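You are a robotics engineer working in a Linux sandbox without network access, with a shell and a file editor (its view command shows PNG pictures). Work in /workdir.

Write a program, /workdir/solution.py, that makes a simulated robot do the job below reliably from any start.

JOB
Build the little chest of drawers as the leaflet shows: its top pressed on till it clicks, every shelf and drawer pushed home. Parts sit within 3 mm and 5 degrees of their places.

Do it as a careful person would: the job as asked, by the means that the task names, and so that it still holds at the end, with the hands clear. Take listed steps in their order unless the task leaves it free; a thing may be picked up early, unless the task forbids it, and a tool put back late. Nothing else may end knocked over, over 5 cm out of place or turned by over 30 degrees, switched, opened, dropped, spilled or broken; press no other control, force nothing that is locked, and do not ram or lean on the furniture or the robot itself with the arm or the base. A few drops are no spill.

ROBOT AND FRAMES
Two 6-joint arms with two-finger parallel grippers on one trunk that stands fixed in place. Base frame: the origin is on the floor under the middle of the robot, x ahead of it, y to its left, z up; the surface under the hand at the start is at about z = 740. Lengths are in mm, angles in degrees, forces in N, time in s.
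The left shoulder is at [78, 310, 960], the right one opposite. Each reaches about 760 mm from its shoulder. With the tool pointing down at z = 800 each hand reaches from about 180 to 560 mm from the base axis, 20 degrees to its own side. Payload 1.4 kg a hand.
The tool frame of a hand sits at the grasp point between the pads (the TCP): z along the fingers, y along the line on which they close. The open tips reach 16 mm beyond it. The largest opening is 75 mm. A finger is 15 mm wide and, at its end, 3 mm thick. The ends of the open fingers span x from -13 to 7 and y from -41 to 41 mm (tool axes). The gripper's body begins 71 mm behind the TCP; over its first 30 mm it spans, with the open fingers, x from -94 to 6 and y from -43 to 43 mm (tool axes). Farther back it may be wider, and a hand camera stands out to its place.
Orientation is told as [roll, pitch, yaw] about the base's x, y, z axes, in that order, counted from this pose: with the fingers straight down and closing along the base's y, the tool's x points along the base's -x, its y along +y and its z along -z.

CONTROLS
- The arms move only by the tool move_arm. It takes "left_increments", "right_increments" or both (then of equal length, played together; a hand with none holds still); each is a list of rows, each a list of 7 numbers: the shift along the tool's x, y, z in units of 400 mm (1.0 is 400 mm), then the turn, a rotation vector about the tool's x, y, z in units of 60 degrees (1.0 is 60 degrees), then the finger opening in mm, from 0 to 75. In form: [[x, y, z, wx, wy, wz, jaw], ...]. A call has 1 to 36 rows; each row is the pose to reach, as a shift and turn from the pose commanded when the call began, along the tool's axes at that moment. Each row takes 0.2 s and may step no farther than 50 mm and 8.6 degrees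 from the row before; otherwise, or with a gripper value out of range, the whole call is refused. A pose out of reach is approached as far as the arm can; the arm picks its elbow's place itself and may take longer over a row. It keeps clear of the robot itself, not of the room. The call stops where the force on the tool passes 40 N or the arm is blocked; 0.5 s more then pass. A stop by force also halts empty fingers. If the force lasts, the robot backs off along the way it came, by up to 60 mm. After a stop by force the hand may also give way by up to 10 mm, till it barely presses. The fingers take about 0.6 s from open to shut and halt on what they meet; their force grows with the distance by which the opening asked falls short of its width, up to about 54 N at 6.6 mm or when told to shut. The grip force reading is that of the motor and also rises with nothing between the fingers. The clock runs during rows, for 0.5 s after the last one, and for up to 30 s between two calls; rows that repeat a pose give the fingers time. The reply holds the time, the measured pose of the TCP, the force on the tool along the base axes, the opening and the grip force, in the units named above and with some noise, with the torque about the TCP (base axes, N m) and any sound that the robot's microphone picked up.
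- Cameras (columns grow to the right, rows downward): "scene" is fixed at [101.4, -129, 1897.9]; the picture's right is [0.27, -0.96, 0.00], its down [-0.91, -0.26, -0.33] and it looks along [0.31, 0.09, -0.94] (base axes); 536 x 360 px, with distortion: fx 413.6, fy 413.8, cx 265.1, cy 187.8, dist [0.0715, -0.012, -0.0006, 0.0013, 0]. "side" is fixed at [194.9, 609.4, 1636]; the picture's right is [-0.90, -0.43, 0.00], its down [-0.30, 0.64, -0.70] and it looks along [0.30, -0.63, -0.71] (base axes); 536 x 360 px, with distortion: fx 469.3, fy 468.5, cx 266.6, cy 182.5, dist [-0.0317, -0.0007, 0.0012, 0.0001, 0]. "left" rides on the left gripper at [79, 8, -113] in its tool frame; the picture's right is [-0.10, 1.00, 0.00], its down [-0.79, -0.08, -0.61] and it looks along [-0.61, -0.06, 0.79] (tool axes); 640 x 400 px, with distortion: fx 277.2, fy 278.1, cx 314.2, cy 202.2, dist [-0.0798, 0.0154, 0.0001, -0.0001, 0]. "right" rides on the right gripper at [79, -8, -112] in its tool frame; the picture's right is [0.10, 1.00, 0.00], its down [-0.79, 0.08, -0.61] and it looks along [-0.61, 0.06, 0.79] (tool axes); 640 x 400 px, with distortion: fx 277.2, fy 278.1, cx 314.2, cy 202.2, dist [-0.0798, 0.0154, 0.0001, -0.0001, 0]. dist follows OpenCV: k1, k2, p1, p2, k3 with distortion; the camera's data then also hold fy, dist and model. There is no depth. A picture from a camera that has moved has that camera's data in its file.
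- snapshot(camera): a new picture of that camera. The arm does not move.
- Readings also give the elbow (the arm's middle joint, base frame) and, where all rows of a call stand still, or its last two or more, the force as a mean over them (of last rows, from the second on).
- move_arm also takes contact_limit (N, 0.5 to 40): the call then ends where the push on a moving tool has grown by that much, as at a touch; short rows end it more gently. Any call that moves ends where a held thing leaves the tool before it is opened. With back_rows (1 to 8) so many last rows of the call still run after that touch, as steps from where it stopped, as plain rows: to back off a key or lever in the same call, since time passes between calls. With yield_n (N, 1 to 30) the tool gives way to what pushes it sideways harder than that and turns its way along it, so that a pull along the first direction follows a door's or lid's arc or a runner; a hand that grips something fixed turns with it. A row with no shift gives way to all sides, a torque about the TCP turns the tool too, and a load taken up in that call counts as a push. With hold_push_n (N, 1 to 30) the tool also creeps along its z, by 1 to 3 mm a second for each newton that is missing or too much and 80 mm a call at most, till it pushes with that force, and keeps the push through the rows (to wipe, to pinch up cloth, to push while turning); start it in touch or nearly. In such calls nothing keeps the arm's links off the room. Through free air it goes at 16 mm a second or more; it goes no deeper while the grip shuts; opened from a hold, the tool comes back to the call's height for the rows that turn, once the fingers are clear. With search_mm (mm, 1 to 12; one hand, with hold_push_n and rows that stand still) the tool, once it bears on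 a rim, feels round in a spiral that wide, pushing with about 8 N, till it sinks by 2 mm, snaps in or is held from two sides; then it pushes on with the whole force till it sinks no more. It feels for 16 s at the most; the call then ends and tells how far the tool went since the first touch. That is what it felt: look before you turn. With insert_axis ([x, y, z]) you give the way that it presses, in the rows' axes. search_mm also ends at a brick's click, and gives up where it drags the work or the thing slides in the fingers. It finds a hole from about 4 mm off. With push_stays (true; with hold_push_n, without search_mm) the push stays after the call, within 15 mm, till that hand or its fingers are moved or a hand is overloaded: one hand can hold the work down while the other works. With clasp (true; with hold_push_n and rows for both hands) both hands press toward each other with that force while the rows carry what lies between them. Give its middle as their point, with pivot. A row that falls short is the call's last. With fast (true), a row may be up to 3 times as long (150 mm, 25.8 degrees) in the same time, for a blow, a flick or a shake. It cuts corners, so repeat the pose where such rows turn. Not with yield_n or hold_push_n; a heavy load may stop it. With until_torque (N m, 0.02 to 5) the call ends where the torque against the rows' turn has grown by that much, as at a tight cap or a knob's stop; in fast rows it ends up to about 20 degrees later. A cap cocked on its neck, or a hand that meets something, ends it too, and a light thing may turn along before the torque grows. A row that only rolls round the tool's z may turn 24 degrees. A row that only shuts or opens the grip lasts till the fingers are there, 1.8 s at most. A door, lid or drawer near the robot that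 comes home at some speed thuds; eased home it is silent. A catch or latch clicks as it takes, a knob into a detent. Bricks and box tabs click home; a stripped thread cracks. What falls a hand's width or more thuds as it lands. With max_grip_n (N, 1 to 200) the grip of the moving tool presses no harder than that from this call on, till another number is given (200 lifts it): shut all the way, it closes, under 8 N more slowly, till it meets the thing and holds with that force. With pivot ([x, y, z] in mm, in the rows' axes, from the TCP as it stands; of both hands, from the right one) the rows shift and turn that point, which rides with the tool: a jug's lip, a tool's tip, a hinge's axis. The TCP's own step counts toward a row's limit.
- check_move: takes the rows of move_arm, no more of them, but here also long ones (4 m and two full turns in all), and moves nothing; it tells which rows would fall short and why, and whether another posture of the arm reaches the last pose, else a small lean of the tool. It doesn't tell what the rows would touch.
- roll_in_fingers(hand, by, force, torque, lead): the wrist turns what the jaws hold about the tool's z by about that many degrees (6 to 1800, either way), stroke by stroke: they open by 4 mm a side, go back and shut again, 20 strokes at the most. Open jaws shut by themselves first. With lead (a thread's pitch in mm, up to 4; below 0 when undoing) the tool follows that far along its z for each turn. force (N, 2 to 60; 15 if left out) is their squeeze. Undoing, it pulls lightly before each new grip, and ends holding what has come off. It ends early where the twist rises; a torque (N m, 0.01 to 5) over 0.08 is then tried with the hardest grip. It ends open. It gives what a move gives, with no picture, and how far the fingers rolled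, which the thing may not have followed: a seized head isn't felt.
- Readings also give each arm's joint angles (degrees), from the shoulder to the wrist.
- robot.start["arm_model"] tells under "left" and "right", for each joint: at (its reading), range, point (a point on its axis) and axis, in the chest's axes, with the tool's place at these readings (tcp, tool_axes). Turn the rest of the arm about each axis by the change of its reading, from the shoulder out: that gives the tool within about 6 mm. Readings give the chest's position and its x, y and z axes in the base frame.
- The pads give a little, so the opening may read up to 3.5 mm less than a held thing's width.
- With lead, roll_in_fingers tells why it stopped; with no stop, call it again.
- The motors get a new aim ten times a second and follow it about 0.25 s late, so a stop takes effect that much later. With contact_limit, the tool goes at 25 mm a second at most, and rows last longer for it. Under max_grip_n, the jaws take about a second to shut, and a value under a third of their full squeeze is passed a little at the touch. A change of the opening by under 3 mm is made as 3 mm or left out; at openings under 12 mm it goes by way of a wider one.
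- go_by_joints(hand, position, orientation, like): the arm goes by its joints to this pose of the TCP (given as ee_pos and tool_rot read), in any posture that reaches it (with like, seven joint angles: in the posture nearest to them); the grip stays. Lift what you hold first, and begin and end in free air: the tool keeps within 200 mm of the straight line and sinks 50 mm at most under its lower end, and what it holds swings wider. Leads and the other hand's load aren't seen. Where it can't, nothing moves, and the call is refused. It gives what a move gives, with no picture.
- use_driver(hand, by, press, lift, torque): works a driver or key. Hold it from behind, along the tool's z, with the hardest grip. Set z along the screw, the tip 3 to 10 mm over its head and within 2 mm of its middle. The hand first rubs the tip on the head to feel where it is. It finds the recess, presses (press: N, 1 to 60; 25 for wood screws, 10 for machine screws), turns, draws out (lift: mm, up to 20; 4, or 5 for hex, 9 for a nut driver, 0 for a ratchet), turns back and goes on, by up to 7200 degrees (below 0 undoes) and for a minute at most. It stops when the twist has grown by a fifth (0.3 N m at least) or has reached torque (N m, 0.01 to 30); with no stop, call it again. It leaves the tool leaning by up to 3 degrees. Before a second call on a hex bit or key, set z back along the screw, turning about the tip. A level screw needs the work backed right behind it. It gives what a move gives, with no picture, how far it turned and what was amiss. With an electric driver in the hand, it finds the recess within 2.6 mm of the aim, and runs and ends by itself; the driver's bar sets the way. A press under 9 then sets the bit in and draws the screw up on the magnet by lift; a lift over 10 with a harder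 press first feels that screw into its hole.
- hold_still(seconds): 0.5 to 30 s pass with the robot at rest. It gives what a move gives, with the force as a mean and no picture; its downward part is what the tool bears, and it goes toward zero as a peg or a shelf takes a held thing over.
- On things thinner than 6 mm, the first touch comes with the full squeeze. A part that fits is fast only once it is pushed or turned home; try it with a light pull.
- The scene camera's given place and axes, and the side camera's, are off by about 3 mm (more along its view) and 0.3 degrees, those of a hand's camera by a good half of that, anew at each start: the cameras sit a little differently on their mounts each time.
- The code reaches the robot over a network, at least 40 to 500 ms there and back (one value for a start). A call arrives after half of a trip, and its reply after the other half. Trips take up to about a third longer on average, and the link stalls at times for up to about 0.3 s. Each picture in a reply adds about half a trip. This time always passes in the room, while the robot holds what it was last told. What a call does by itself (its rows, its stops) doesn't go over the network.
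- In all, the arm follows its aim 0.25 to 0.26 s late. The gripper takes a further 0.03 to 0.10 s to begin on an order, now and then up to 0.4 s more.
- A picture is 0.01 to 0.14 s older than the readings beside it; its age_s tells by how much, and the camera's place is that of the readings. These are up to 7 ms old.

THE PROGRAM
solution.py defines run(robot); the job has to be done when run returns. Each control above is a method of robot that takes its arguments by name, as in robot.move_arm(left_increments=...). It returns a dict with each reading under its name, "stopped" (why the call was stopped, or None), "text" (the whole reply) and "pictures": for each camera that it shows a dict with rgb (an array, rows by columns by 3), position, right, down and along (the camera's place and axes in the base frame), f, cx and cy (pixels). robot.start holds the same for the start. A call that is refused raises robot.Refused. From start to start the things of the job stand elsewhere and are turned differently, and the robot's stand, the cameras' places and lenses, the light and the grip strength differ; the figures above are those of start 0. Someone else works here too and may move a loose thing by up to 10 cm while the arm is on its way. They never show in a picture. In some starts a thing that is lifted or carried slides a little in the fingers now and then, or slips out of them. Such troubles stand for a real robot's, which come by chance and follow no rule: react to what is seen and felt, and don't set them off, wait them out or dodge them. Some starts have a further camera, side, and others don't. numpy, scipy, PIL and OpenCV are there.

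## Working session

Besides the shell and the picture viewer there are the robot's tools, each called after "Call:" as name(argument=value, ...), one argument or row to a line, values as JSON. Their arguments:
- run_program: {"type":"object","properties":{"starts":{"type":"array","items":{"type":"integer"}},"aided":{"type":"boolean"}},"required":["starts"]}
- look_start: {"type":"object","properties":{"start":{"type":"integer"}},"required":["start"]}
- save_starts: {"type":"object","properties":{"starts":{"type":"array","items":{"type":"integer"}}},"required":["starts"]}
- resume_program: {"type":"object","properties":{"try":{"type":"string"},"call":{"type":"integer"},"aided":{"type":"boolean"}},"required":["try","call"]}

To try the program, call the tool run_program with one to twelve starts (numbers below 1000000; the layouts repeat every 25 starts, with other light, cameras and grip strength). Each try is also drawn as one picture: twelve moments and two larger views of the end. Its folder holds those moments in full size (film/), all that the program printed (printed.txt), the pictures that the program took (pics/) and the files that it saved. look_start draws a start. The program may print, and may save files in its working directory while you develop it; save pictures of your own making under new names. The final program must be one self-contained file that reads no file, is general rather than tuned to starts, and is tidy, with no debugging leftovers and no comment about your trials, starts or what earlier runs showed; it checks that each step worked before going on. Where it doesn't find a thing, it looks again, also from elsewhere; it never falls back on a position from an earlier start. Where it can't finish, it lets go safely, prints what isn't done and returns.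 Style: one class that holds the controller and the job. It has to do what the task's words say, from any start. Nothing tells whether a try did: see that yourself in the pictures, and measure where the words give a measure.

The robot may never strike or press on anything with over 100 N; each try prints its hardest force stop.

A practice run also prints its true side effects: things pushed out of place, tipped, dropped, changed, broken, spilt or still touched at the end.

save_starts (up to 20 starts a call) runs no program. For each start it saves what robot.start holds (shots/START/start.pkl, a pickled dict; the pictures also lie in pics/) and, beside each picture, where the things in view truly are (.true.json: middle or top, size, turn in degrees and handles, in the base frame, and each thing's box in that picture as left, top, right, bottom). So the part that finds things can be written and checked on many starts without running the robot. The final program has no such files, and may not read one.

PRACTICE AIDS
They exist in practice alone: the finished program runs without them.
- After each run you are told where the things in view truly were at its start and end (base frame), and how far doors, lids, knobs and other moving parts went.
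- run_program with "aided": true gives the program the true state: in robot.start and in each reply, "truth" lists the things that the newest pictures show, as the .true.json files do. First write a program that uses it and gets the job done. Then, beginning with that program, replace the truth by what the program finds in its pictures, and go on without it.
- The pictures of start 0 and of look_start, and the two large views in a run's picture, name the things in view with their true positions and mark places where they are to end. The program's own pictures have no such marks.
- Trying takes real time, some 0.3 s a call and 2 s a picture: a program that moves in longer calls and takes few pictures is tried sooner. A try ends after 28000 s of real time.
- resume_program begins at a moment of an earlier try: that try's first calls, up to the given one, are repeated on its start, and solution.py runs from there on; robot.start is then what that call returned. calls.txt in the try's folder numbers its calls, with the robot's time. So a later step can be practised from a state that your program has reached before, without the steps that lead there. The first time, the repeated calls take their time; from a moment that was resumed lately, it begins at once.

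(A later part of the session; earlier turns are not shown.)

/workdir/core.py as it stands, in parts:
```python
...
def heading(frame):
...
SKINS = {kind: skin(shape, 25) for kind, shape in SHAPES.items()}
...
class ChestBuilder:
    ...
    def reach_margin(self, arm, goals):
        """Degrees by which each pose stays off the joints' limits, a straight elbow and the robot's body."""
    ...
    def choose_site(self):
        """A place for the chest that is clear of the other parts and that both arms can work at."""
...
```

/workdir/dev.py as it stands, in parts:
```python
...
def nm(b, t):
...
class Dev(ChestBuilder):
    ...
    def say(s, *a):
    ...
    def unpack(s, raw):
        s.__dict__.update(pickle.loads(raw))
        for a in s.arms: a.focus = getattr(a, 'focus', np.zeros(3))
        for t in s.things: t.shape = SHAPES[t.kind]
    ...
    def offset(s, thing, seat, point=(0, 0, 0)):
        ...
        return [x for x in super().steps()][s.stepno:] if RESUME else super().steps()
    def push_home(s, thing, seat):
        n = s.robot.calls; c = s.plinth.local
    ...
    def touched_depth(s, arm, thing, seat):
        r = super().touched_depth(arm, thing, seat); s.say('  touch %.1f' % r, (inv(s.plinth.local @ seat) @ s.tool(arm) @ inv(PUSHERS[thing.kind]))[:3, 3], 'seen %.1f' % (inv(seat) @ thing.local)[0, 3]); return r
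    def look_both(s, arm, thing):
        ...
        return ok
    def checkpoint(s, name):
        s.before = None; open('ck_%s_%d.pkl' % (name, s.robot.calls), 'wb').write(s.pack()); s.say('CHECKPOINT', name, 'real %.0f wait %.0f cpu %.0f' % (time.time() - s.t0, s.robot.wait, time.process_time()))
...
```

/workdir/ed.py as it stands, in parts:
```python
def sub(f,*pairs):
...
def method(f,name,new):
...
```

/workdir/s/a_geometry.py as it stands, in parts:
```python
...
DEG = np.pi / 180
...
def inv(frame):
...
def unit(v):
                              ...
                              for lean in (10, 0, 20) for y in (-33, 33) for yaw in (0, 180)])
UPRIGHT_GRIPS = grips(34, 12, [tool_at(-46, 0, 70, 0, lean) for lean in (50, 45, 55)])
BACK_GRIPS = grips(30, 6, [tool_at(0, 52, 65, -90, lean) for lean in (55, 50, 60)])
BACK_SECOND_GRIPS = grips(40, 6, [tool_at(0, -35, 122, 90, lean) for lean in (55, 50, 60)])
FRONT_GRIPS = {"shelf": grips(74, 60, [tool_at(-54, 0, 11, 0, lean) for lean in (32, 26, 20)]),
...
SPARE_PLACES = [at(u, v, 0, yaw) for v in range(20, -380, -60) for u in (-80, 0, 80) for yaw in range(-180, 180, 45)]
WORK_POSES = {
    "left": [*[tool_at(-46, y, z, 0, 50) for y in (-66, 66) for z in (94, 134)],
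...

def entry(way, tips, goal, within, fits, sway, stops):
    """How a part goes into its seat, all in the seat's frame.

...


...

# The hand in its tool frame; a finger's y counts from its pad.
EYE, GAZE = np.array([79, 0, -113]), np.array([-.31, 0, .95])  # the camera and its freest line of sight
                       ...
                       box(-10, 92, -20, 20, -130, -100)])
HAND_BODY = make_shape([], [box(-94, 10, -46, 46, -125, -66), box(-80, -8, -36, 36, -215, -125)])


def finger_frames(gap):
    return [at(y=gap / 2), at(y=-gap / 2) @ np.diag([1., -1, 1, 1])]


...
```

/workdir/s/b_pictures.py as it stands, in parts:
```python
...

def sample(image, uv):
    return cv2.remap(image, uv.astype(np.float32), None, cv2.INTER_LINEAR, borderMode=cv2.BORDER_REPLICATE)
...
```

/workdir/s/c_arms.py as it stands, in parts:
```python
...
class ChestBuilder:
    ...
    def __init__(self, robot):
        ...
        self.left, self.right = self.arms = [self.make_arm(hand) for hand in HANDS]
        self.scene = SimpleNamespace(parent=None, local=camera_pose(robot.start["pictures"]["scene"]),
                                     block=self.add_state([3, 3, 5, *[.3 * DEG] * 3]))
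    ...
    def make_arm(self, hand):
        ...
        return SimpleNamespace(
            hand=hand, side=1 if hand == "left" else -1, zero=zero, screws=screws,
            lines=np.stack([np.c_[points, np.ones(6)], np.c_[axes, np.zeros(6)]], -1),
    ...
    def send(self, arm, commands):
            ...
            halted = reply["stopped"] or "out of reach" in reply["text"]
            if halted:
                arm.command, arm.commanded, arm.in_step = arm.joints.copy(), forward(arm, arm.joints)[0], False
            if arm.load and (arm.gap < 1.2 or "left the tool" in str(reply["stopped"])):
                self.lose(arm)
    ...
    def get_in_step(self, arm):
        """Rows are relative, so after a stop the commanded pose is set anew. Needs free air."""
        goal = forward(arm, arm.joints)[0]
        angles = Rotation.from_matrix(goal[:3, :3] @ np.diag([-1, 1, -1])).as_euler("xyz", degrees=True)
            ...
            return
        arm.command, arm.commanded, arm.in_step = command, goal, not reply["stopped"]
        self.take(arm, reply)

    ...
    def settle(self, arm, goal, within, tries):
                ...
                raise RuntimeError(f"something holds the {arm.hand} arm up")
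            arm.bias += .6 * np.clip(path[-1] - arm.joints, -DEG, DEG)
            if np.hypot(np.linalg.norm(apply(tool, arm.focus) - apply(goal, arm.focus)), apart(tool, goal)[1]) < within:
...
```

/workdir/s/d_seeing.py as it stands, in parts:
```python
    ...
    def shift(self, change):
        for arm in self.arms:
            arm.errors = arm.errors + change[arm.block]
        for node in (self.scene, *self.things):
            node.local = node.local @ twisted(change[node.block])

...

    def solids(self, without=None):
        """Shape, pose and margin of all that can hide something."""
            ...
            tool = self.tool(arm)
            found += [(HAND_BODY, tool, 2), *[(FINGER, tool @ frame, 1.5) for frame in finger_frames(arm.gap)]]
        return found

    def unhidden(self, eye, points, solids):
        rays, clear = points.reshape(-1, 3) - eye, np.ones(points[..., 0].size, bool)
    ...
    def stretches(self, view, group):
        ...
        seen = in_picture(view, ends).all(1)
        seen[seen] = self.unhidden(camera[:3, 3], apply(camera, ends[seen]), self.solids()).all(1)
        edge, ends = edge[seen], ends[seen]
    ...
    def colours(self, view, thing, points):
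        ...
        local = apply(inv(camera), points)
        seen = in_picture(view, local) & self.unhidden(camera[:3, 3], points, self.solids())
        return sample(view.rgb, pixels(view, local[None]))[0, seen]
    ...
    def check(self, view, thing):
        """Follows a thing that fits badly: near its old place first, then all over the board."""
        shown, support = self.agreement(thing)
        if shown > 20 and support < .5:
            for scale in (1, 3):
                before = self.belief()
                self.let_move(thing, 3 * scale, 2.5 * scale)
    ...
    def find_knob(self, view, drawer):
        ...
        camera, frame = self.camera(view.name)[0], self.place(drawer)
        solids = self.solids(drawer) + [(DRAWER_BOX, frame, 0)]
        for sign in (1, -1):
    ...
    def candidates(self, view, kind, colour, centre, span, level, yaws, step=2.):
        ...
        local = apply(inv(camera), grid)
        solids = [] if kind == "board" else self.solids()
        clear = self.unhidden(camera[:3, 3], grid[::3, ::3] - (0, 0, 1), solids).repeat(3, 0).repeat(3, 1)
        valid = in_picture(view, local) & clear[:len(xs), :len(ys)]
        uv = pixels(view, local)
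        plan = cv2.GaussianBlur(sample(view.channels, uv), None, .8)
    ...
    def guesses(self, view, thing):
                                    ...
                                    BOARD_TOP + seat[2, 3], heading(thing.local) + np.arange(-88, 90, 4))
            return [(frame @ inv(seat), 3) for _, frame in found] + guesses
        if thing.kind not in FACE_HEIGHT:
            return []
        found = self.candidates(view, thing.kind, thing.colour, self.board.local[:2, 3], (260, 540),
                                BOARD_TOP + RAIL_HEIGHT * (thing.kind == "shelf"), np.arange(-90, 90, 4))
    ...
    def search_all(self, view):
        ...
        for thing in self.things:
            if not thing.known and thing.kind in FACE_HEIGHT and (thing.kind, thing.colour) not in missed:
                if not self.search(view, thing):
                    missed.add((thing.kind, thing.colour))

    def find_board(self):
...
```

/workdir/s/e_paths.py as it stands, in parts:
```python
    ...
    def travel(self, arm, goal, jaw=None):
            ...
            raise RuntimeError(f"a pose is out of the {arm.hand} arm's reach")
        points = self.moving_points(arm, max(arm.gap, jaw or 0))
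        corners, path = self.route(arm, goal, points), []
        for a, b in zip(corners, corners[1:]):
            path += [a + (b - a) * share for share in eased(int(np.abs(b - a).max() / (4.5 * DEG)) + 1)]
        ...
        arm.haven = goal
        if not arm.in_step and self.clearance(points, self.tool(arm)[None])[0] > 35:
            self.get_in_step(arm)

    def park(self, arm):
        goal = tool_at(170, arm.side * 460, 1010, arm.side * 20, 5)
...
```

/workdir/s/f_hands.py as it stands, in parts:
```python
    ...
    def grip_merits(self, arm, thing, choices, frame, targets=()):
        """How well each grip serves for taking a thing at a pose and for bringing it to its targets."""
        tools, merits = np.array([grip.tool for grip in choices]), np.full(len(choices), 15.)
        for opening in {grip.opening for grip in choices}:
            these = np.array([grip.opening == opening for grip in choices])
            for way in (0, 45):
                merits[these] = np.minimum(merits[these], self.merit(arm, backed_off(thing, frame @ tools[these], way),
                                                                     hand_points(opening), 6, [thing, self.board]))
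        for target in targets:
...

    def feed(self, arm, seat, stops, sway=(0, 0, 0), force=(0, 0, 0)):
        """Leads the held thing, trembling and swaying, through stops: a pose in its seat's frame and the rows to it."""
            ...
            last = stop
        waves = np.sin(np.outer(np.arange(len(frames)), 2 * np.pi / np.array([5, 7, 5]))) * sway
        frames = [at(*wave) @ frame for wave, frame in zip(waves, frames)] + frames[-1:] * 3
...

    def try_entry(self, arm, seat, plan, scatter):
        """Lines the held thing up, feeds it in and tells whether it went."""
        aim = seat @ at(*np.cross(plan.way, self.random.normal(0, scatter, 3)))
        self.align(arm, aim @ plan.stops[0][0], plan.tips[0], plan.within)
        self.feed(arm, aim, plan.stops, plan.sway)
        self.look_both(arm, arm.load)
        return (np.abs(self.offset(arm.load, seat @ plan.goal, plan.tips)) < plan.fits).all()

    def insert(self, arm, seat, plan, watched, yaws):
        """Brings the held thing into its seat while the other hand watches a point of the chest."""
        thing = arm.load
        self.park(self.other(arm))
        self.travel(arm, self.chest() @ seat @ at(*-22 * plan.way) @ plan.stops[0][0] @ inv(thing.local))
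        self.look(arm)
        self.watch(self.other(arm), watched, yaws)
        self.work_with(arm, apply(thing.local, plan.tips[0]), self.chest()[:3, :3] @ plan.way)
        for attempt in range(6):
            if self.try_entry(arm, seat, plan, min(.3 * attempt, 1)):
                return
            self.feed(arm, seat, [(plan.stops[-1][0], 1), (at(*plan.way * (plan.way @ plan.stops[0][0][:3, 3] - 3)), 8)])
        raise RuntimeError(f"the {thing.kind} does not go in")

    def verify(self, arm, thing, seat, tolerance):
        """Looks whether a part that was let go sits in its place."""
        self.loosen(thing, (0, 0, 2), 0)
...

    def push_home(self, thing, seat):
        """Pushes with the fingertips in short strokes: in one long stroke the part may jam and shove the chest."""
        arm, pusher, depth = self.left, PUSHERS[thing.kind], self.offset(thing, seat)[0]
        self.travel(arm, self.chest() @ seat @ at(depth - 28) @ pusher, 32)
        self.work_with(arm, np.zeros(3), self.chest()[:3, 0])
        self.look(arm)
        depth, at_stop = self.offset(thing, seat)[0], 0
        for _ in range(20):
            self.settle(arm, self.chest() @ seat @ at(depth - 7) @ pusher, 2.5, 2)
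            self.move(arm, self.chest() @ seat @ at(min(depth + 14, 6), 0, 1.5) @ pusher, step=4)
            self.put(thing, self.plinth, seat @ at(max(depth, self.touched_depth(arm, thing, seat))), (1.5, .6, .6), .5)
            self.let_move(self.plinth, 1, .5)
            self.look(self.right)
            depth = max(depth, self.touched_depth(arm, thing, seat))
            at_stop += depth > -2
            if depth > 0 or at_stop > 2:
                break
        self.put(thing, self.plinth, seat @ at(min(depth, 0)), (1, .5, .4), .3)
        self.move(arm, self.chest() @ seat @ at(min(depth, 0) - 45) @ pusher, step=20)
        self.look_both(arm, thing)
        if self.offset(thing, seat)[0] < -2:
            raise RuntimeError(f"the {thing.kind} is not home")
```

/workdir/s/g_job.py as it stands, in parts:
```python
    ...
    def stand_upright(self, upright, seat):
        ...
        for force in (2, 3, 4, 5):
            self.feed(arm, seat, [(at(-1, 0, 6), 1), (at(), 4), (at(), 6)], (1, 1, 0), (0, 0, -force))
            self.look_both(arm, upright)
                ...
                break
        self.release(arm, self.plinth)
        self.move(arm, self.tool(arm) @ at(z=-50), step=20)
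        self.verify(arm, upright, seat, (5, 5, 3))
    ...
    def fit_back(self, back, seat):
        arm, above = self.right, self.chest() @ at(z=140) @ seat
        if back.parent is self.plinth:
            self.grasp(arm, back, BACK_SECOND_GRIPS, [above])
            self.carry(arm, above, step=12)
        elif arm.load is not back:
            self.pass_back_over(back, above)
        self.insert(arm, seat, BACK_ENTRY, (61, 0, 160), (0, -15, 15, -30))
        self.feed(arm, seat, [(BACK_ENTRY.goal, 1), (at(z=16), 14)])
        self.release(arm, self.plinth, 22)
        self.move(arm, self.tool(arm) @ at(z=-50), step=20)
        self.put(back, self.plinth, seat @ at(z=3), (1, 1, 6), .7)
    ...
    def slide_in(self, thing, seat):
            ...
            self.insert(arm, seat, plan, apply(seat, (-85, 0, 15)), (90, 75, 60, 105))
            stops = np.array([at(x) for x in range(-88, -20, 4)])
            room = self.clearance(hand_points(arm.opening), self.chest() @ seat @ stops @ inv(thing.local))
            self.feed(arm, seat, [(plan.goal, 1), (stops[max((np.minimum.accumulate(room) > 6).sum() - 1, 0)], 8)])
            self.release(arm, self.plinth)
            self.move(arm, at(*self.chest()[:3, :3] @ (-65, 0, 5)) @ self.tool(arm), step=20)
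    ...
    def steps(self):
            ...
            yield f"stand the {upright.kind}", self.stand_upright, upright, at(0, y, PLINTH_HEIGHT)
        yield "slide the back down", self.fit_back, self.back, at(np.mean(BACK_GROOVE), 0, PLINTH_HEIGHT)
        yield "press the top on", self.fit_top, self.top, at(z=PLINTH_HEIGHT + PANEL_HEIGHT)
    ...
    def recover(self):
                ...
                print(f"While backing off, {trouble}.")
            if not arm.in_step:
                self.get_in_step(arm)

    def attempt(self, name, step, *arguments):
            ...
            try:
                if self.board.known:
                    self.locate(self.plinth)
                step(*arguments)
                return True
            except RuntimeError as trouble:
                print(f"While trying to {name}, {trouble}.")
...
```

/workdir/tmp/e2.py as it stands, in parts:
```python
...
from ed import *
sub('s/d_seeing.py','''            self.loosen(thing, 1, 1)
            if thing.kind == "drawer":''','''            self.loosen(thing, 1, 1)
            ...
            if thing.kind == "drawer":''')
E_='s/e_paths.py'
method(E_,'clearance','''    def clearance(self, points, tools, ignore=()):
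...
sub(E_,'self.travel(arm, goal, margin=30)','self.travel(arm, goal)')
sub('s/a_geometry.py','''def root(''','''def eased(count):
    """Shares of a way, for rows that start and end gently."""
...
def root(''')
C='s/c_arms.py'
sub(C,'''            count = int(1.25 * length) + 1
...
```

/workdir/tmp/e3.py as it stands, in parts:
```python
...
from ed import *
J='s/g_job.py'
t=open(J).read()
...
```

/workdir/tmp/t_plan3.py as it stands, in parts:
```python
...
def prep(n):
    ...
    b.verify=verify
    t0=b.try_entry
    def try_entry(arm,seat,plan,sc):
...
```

View /workdir/tmp/a.png

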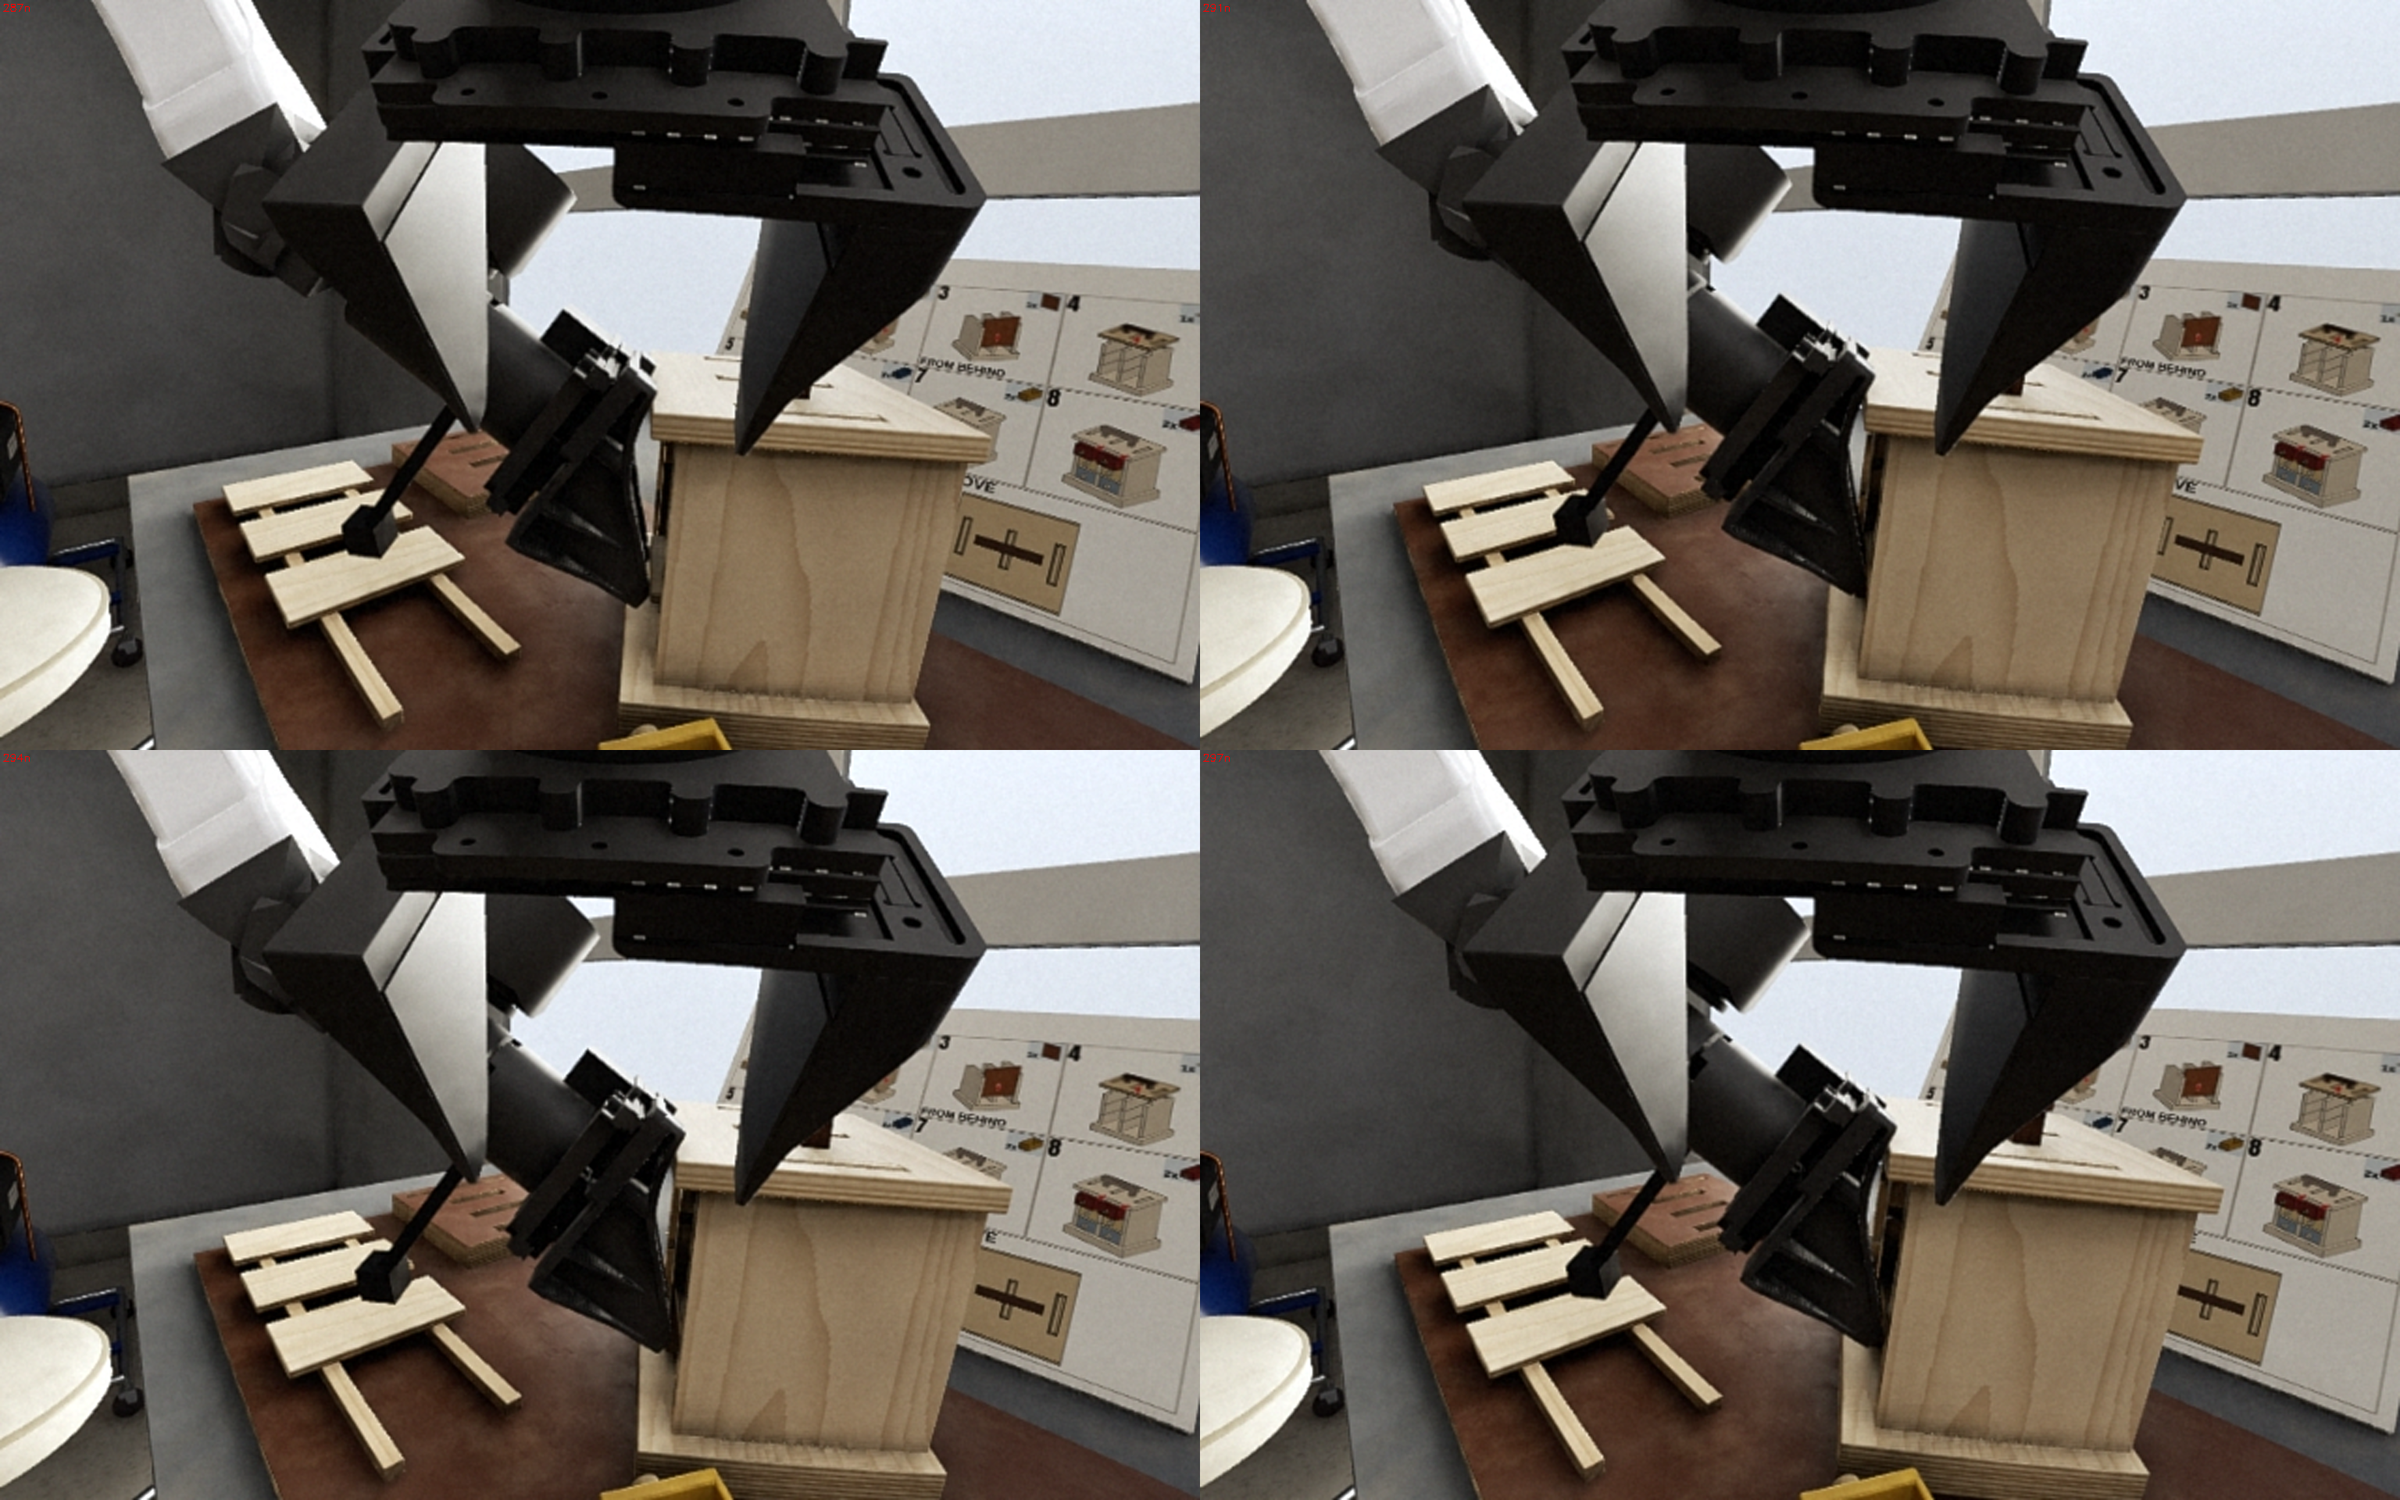

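```bash
cd /workdir; cat ed.py; cat > tmp/e1.py <<'EOF'
import sys; sys.path.insert(0,'/workdir')
from ed import *
A,B,C,D,E,F,G=['s/'+x for x in ('a_geometry.py','b_pictures.py','c_arms.py','d_seeing.py','e_paths.py','f_hands.py','g_job.py')]
s=open(A).read()
i=s.index('WORK_POSES = {'); j=s.index('def entry(')
s=s[:i]+'\n\n'+s[j:]
i=s.index('def entry('); j=s.index('# The hand in its tool frame')
s=s[:i].rstrip('\n')+'\n\n\n'+'''def entry(way, tips, goal, within, fits, sway, stops, wiggle=None):
    """How a part goes into its seat, all in the seat's frame.

    The stops are poses with the rows to each; the first tip is lined up at the first stop to within so many mm.
    The part has entered once all tips lie where the goal puts them, but for the mm of fits. A part with a
    wiggle is then fed on as far as the hand has room. Sway and wiggle hold x, y, z and yaw.
    """
    return SimpleNamespace(way=np.array(way, float), tips=tips, goal=goal, within=within, fits=fits, sway=sway,
                           stops=stops, wiggle=wiggle)


def back_stop(x, y, z, roll):
    return about((0, 63.5, 0), x, y, z, roll=roll)


def shelf_stop(x, y, yaw):
    return about((58, 30, 3), x, y, yaw=yaw)


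def drawer_entry(before, at_edge, after, pitch):
    """The heights lay the drawer against the plinth, the shelf under it or the top."""
    stops = [(-137, -4, before, 1, 1), (-122, -4, before, 1, 5), (-119, -4, at_edge, 1, 4), (-108.5, -4, at_edge, 1, 7),
             (-107, 3, after, 1, 9), (-104, 2.5, after, .4, 7), (-98, 0, 0, 0, 4)]
    return entry((1, 0, 0), [(57, 0, 0)], at(-98), (3, 1.5, 1.5), (8, 3, 3), (0, 1, 1, 0),
                 [(about((57, 26, 0), x, y, z, yaw=-8 * tilt, pitch=pitch * tilt), rows) for x, y, z, tilt, rows in stops],
                 (0, 0, 0, 0))


# The arms are too soft to hit a slot blindly. So one corner leads, is laid against a wall, and the rest follows.
UPRIGHT_ENTRY = entry((0, 0, -1), [(0, 0, -20)], at(z=6), (2, 1.5, 3), (2.2, 2.2, 11.8), (1.5, 2, 0, 0),
                      [(at(-1.5, 0, 24), 1), (at(-1.5, 0, 20), 3), (at(-4, -.5, 13), 14), (at(-5, -1, 6), 7)])
TOP_ENTRY = entry((0, 0, -1), [(0, 0, 0)], at(), (1.5, 1.5, 3), (2.5, 2.5, 7), (1.5, 1.5, 0, 0),
                  [(at(z=18), 1), (at(z=13), 3), (at(0, -2, 6), 14), (at(0, -3, -3), 5)])
BACK_ENTRY = entry((0, 0, -1), [(0, 63, 0), (0, -63, 0)], at(-1, 0, 105), (1.2, 2, 3), (3.5, 4, 12), (2.5, 0, 0, 0),
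                   [(back_stop(2.5, -9, 135, -10), 1), (back_stop(2.5, -9, 115, -10), 8), (back_stop(-1.5, -9, 115, -10), 4),
                    (back_stop(-1, -1.5, 115, -10), 12), (back_stop(-1, 2, 113, -5), 8), (at(-.5, 1.5, 111), 6),
                    (at(-.5, -1.5, 109), 10), (at(-1, 0, 105), 6)], (2, 0, 0, 1.2))
SHELF_ENTRY = entry((1, 0, 0), [(58, 0, 3)], at(-99), (3, 1.5, 1.5), (8, 2.5, 2.5), (0, 0, 2.5, 0),
                    [(shelf_stop(-122, -8, -10), 1), (shelf_stop(-109, -8, -10), 5), (shelf_stop(-108.5, 3, -10), 14),
                     (shelf_stop(-106, 3, -5), 6), (at(-103, 1.5), 8), (at(-99), 3)], (0, 0, 0, 0))
DRAWER_ENTRIES = {"blue": drawer_entry(4, -2, -2, 2), "yellow": drawer_entry(4, 4, -2.5, -8),
                  "red": drawer_entry(-3, 3.5, 2, -4)}
DRAWER_FLOORS = {"blue": 0, "yellow": GROOVES[0] + 6, "red": GROOVES[1] + 6}
BACK_SEAT = at(np.mean(BACK_GROOVE), 0, PLINTH_HEIGHT)
WORK_POSES = {  # in the chest's frame
    "left": [*[tool_at(-46, y, z, 0, 50) for y in (-66, 66) for z in (94, 134)],
             *[tool_at(x, y, z, 0, lean) for x in (-72, -170) for y in (-33, 33) for z, lean in ((48, 62), (122, 72))],
             *[tool_at(x, y, z, 0, 35) for x in (-105, -190) for y in (-33, 33) for z in (52, 144)]],
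    "right": [BACK_SEAT @ at(z=22) @ BACK_ENTRY.stops[0][0] @ BACK_SECOND_GRIPS[0].tool, tool_at(0, 0, 217, 90, 45)],
}


def pusher(kind, seat):
    """The tool's pose, seen from a shelf or drawer, with the fingertips on its front and the hand clear of the top."""
    high = seat[2, 3] > 100
    height = 3 if kind == "shelf" else 9 if high else 25
    return tool_at(-SHAPES[kind].high[0], 0, height, 0, 72 if high else 62) @ at(8, 0, -16)


'''+s[j:]
open(A,'w').write(s)
sub(A,'for lean in (55, 50, 60)])\nFRONT','for lean in (64, 60, 68)])\nFRONT',
 'UPRIGHT_GRIPS = grips(34,','UPRIGHT_GRIPS = grips(32,',
 'def finger_frames(gap):','LINK = make_shape([], [box(-45, 45, -45, 45, -45, 45)])\n\n\ndef finger_frames(gap):',
 'box(-80, -8, -36, 36, -215, -125)])\n\n\nLINK','box(-80, -8, -36, 36, -215, -125)])\nLINK')
sub(C,'''            if halted:
                arm.command, arm.commanded, arm.in_step = arm.joints.copy(), forward(arm, arm.joints)[0], False
''','''            for reset in self.arms if reply["stopped"] else [arm] * halted:
                reset.command, reset.commanded, reset.in_step = reset.joints.copy(), forward(reset, reset.joints)[0], False
''','''        """Rows are relative, so after a stop the commanded pose is set anew. Needs free air."""
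''','''        """Rows are relative, so after a stop the commanded pose is set anew, once the hand is in free air."""
        if arm.in_step or self.clearance(self.moving_points(arm), self.tool(arm)[None])[0] < 20:
            return
''','''        arm.command, arm.commanded, arm.in_step = command, goal, not reply["stopped"]
''','''        arm.command, arm.commanded, arm.in_step, arm.bias = command, goal, not reply["stopped"], np.zeros(6)
''','arm.bias += .6 * np.clip(path[-1] - arm.joints, -DEG, DEG)','arm.bias = np.clip(arm.bias + .6 * (path[-1] - arm.joints), -1.2 * DEG, 1.2 * DEG)',
 'hand=hand, side=','hand=hand, camera=hand, side=','self.scene = SimpleNamespace(parent=None,','self.scene = SimpleNamespace(camera="scene", parent=None,')
sub(E,'''        if not arm.in_step and self.clearance(points, self.tool(arm)[None])[0] > 35:
            self.get_in_step(arm)
''','''        self.get_in_step(arm)
''','''        points = self.moving_points(arm, max(arm.gap, jaw or 0))
        corners, path = self.route(arm, goal, points), []
''','''        self.get_in_step(arm)
        corners, path = self.route(arm, goal, self.moving_points(arm, max(arm.gap, jaw or 0))), []
''','''        for arm in self.arms:
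            self.get_in_step(arm)
            self.park(arm)
''','''        for arm in self.arms:
            self.park(arm)
''')
sub(D,'''    def solids(self, without=None):''','''    def solids(self, view, without=None):''',
'''            found += [(HAND_BODY, tool, 2), *[(FINGER, tool @ frame, 1.5) for frame in finger_frames(arm.gap)]]
''','''            found += [(HAND_BODY, tool, 2), *[(FINGER, tool @ frame, 1.5) for frame in finger_frames(arm.gap)]]
            if view.name != arm.hand:
                found += [(LINK, at(*centre), 0) for centre in self.arm_balls(arm, arm.joints)[:6]]
''','apply(camera, ends[seen]), self.solids())','apply(camera, ends[seen]), self.solids(view))',
'self.unhidden(camera[:3, 3], points, self.solids())','self.unhidden(camera[:3, 3], points, self.solids(view))',
'solids = self.solids(drawer) +','solids = self.solids(view, drawer) +','else self.solids()','else self.solids(view)',
'''        valid = in_picture(view, local) & clear[:len(xs), :len(ys)]
''','''        valid = in_picture(view, local) & clear[:len(xs), :len(ys)] & from_above(camera, grid)
''','''        shown, support = self.agreement(thing)
        if shown > 20 and support < .5:
''','''        shown, support = self.agreement(thing)
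        in_sight = thing.parent or len(self.family(thing)) > 1 or from_above(self.camera(view.name)[0], thing.local[:3, 3])
        if shown > 20 and support < .5 and in_sight:
''','''            return [(frame @ inv(seat), 3) for _, frame in found] + guesses
        if thing.kind not in FACE_HEIGHT:
            return []
''','''            return [(frame @ inv(seat), 3) for _, frame in found] + guesses
        if thing.kind not in FACE_HEIGHT:
            return [(thing.local, 3), (thing.local, 8)]
''','''            if not thing.known and thing.kind in FACE_HEIGHT and (thing.kind, thing.colour) not in missed:
                if not self.search(view, thing):
                    missed.add((thing.kind, thing.colour))
''','''            if not thing.known and (thing.kind, thing.colour) not in missed and not self.search(view, thing):
                missed.add((thing.kind, thing.colour))
''')
sub(B,'def sample(image, uv):','''def from_above(camera, points):
    """Whether the view of these points is steep enough to make out what lies there."""
    return unit(camera[:3, 3] - points)[..., 2] > .3


def sample(image, uv):''')
method(F,'locate','''
    def scan(self):
        """Looks for the lost things with the fixed camera."""
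        for arm in self.arms:
            self.park(arm)
        view = self.snapshot("scene")
        self.fit(view, self.tracked())
        self.search_all(view)

    def locate(self, thing):
        """Looks for a lost thing with the fixed camera, then with the hands' cameras from several sides."""
        if not thing.known:
            self.scan()
        for arm in (self.right, self.left):
            for spot in TOURS[arm.hand]:
                goal = self.board.local @ tool_at(*spot)
                if not thing.known and not arm.load and self.merit(arm, [goal], self.moving_points(arm), 40)[0] > 8:
                    self.park(self.other(arm))
                    self.travel(arm, goal)
                    self.search_all(self.look(arm))
        if not thing.known:
            raise RuntimeError(f"the {thing.kind} is not to be found")
''')
sub(F,'''        tools, merits = np.array([grip.tool for grip in choices]), np.full(len(choices), 15.)
''','''        tools, merits = np.array([grip.tool for grip in choices]), np.full(len(choices), 15.)
        neighbours = self.family(self.board) if thing.parent is self.board else [thing, self.board]
''','hand_points(opening), 6, [thing, self.board]))','hand_points(opening), 6, neighbours))',
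'sway=(0, 0, 0), force=(0, 0, 0)):','sway=(0, 0, 0, 0), force=(0, 0, 0)):','np.array([5, 7, 5]))','np.array([5, 7, 5, 12]))')
method(F,'try_entry','''
    def try_entry(self, arm, seat, plan, scatter):
        """Lines the held thing up, feeds it in and tells whether it went."""
        aim = seat @ at(*np.cross(plan.way, self.random.normal(0, scatter, 3)) + 1.5 * scatter * plan.way)
        self.align(arm, aim @ plan.stops[0][0], plan.tips[0], plan.within)
        self.feed(arm, aim, plan.stops, plan.sway)
        self.look_both(arm, arm.load)
        return (np.abs(self.offset(arm.load, seat @ plan.goal, plan.tips)) < plan.fits).all()

    def feed_on(self, arm, seat, plan):
        """Feeds the held thing deeper, as far as the hand has room, and tells whether it followed."""
        stops = np.array([at(*plan.way * way) @ plan.goal for way in np.arange(0, -plan.way @ plan.goal[:3, 3], 3)])
        room = self.clearance(hand_points(arm.opening), self.chest() @ seat @ stops @ inv(arm.load.local))
        count = max((np.minimum.accumulate(room) > 5).sum(), 1)
        self.feed(arm, seat, [(plan.goal, 1), (stops[count - 1], count)], plan.wiggle)
        self.look_both(arm, arm.load)
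        return self.offset(arm.load, seat @ stops[count - 1], plan.tips[0]) @ plan.way > -8

    def withdraw(self, arm, seat, plan):
        """Draws the held thing straight out of its seat."""
        depth, clear = self.offset(arm.load, seat) @ plan.way, plan.stops[0][0][:3, 3] @ plan.way - 3
        rows = int(abs(depth - clear) / 5) + 4
        self.feed(arm, seat, [(at(*plan.way * depth), 1), (at(*plan.way * clear), rows)])
''')
sub(F,'''            if self.try_entry(arm, seat, plan, min(.3 * attempt, 1)):
                return
            self.feed(arm, seat, [(plan.stops[-1][0], 1), (at(*plan.way * (plan.way @ plan.stops[0][0][:3, 3] - 3)), 8)])
''','''            if self.try_entry(arm, seat, plan, min(.3 * attempt, 1)) and (not plan.wiggle or self.feed_on(arm, seat, plan)):
                return
            self.withdraw(arm, seat, plan)
''')
method(F,'push_home','''
    def push_home(self, thing, seat):
        """Pushes with the fingertips in short strokes: in one long stroke the part may jam and shove the chest."""
        arm, tool, depth = self.left, pusher(thing.kind, seat), self.offset(thing, seat)[0]
        self.travel(arm, self.chest() @ seat @ at(depth - 28) @ tool, 32)
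        self.work_with(arm, np.zeros(3), self.chest()[:3, 0])
        self.look(arm)
        depth = self.offset(thing, seat)[0]
        for _ in range(16):
            aim = depth + 14 if depth < -13 else 5
            self.settle(arm, self.chest() @ seat @ at(min(depth, 0) - 7) @ tool, 2.5, 2)
            self.move(arm, self.chest() @ seat @ at(aim, 0, 1) @ tool, step=4)
            self.put(thing, self.plinth, seat @ at(max(depth, self.touched_depth(arm, thing, seat))), (1.5, .6, .6), .5)
            self.let_move(self.plinth, 1, .5)
            self.look(self.right)
            depth = max(depth, self.touched_depth(arm, thing, seat))
            if aim == 5 and depth > -2:
                break
        self.put(thing, self.plinth, seat @ at(min(depth, 0)), (1.5, .5, .4), .3)
        self.move(arm, self.chest() @ seat @ at(min(depth, 0) - 45) @ tool, step=20)
        self.let_move(self.plinth, 1.5, .7)
        self.look_both(arm, thing)
        if self.offset(thing, seat)[0] < -2.5:
            raise RuntimeError(f"the {thing.kind} is not home")
''')
sub(G,'(1, 1, 0), (0, 0, -force))','(1, 1, 0, 0), (0, 0, -force))',
'''        arm, above = self.right, self.chest() @ at(z=140) @ seat
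''','''        arm, above = self.right, self.chest() @ seat @ at(z=22) @ BACK_ENTRY.stops[0][0]
''','''            self.carry(arm, above, step=12)
''','''            self.withdraw(arm, seat, BACK_ENTRY)
''','''        self.feed(arm, seat, [(BACK_ENTRY.goal, 1), (at(z=16), 14)])
        self.release(arm, self.plinth, 22)
''','''        self.release(arm, self.plinth)
''','''            stops = np.array([at(x) for x in range(-88, -20, 4)])
            room = self.clearance(hand_points(arm.opening), self.chest() @ seat @ stops @ inv(thing.local))
            self.feed(arm, seat, [(plan.goal, 1), (stops[max((np.minimum.accumulate(room) > 6).sum() - 1, 0)], 8)])
''','','self.back, at(np.mean(BACK_GROOVE), 0, PLINTH_HEIGHT)','self.back, BACK_SEAT',
'''            if not arm.in_step:
                self.get_in_step(arm)
''','''            self.get_in_step(arm)
''','''                if self.board.known:
                    self.locate(self.plinth)
''','''                if self.board.known:
                    if not all(thing.known for thing in self.things):
                        self.scan()
                    self.locate(self.plinth)
''','''        self.insert(arm, seat, BACK_ENTRY, (61''','''        arm.opening = 22
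        self.insert(arm, seat, BACK_ENTRY, (61''')
sub('dev.py','inv(PUSHERS[thing.kind])','inv(pusher(thing.kind, seat))',"    def checkpoint(s","""    def feed_on(s, arm, seat, plan):
        ok = super().feed_on(arm, seat, plan); s.say('FEDON', nm(s, arm.load), bool(ok), ChestBuilder.offset(s, arm.load, seat, plan.tips[0])); return ok
    def checkpoint(s""","for a in s.arms: a.focus = getattr(a, 'focus', np.zeros(3))","pass")
EOF
python tmp/e1.py && printf 'def script(b):\n    b.build()\n' > x.py && ./build.sh dev.py x.py && python tmp/t_plan3.py 0 2 7 9 2>&1 | cut -c1-330
```

```text
def sub(f,*pairs):
    p='/workdir/'+f; t=open(p).read()
    for a,b in zip(pairs[::2],pairs[1::2]):
        assert t.count(a)==1,(f,t.count(a),a); t=t.replace(a,b)
    open(p,'w').write(t)
def method(f,name,new):
    """replace a whole method (or add when name starts with + : before that method)"""
    import re
    p='/workdir/'+f; t=open(p).read(); add=name[0]=='+'; name=name.lstrip('+')
    m=re.search(r'(    @staticmethod\n)?    def '+name+r'\(.*?(?=\n    def |\n    @|\n    # ---|\n\n\ndef |\Z)',t,re.S); assert m,name
    t=t[:m.start()]+(new.strip('\n')+'\n' if new.strip() else '')+('\n'+t[m.start():] if add else t[m.end()+(0 if new.strip() else 1):])
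    open(p,'w').write(t)
0 b [ 465 -150] site [63 29] -50 lt2/10 | rp0/15 | lr0/15 | ld0/15 | ll0/15 | lb0/15 rb0/15 | rt2/12 | ls2/11 | ls2/11 | ls2/11 | ls2/11 | rd0/15 ld0/15 | rd0/14 ld0/15 | rd0/15 ld0/15 | rd4/15 ld0/15 | rd0/10 ld0/15 | rd0/15 ld0/15 | routes 97 max 2.9s sum 27s det 32 36s
2 b [ 465 -200] site [63 79] -50 lt4/12 | rp0/15 | lr0/15 | ld0/15 | ll0/15 | lb0/15 rb0/15 | rt2/12 | ls2/11 | ls2/11 | ls2/11 | ls2/11 | rd0/15 ld0/15 | rd0/13 ld0/15 | rd0/15 ld0/15 | rd50/15 ld0/15 | rd2/15 ld0/15 | ld51/10 ld0/15 | routes 96 max 3.8s sum 28s det 36 38s
7 b [415 -50] site [ 85 -10] -50 lt0/15 | rp0/15 | lr0/15 | ld0/15 | ll0/15 | lb0/15 rb0/15 | rt2/10 | ls0/15 ls0/15 | ls0/15 ls0/15 | ls0/15 ls0/15 | ls0/15 ls0/15 | rd48/15 ld0/10 | rd16/15 ld0/10 | ld48/9 ld0/10 | rd0/13 ld0/10 | rd0/13 ld0/10 | rd0/13 ld0/10 | routes 104 max 2.7s sum 26s det 31 36s
9 b [ 415 -100] site [85  0] -45 lt0/15 | rp0/15 | lr0/15 | ld0/15 | ll0/15 | lb0/15 rb0/15 | rt2/10 | ls0/15 ls0/15 | ls0/15 ls0/15 | ls0/15 ls0/15 | ls0/15 ls0/15 | rd48/15 ld0/10 | rd16/15 ld0/10 | ld48/15 ld0/10 | rd0/15 ld0/10 | rd0/15 ld0/10 | rd48/15 ld0/10 | routes 104 max 3.2s sum 23s det 33 31s
```

```bash
cd /workdir; cat > tmp/q3.py <<'EOF'
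import sys; sys.path.insert(0,'/workdir'); sys.path.insert(0,'/workdir/tmp')
from t_plan3 import *
for n in (0,1,2,5,7,9,20):
    b=prep(n); C=b.choose_site(); rim = SKINS["plinth"][SKINS["plinth"][:, 2] == PLINTH_HEIGHT]
    print(n,C[:2,3],round(heading(C)),'clear %.0f'%b.clearance(rim,C[None],[b.plinth])[0],[np.round(b.reach_margin(a,C@np.array(WORK_POSES[a.hand]))).astype(int).tolist() for a in b.arms])
EOF
python tmp/q3.py
```

```text
0 [ 529. -120.] -50 clear 24 [[32, 30, 27, 25, 42, 44, 40, 43, 36, 33, 40, 36, 32, 28, 30, 25, 45, 41, 43, 39], [24, 32]]
1 [529. -80.] -50 clear 22 [[36, 35, 31, 29, 46, 41, 43, 45, 32, 27, 39, 33, 37, 32, 34, 29, 49, 44, 46, 41], [24, 30]]
2 [ 529. -120.] -50 clear 22 [[32, 30, 27, 25, 42, 44, 40, 43, 36, 33, 40, 36, 32, 28, 30, 25, 45, 41, 43, 39], [24, 32]]
5 [529. -70.] -50 clear 16 [[38, 36, 31, 30, 46, 40, 44, 44, 31, 26, 38, 33, 38, 33, 34, 30, 49, 45, 46, 42], [24, 29]]
7 [501. -60.] -50 clear 13 [[42, 40, 36, 35, 42, 37, 46, 40, 24, 19, 30, 25, 42, 38, 39, 35, 43, 43, 49, 45], [28, 32]]
9 [ 501. -100.] -45 clear 18 [[36, 35, 35, 33, 46, 40, 46, 41, 30, 25, 32, 26, 38, 33, 37, 32, 33, 33, 49, 44], [26, 34]]
20 [ 529. -110.] -50 clear 15 [[33, 31, 28, 26, 43, 43, 41, 44, 35, 31, 40, 36, 33, 29, 31, 26, 46, 42, 44, 39], [24, 31]]
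```

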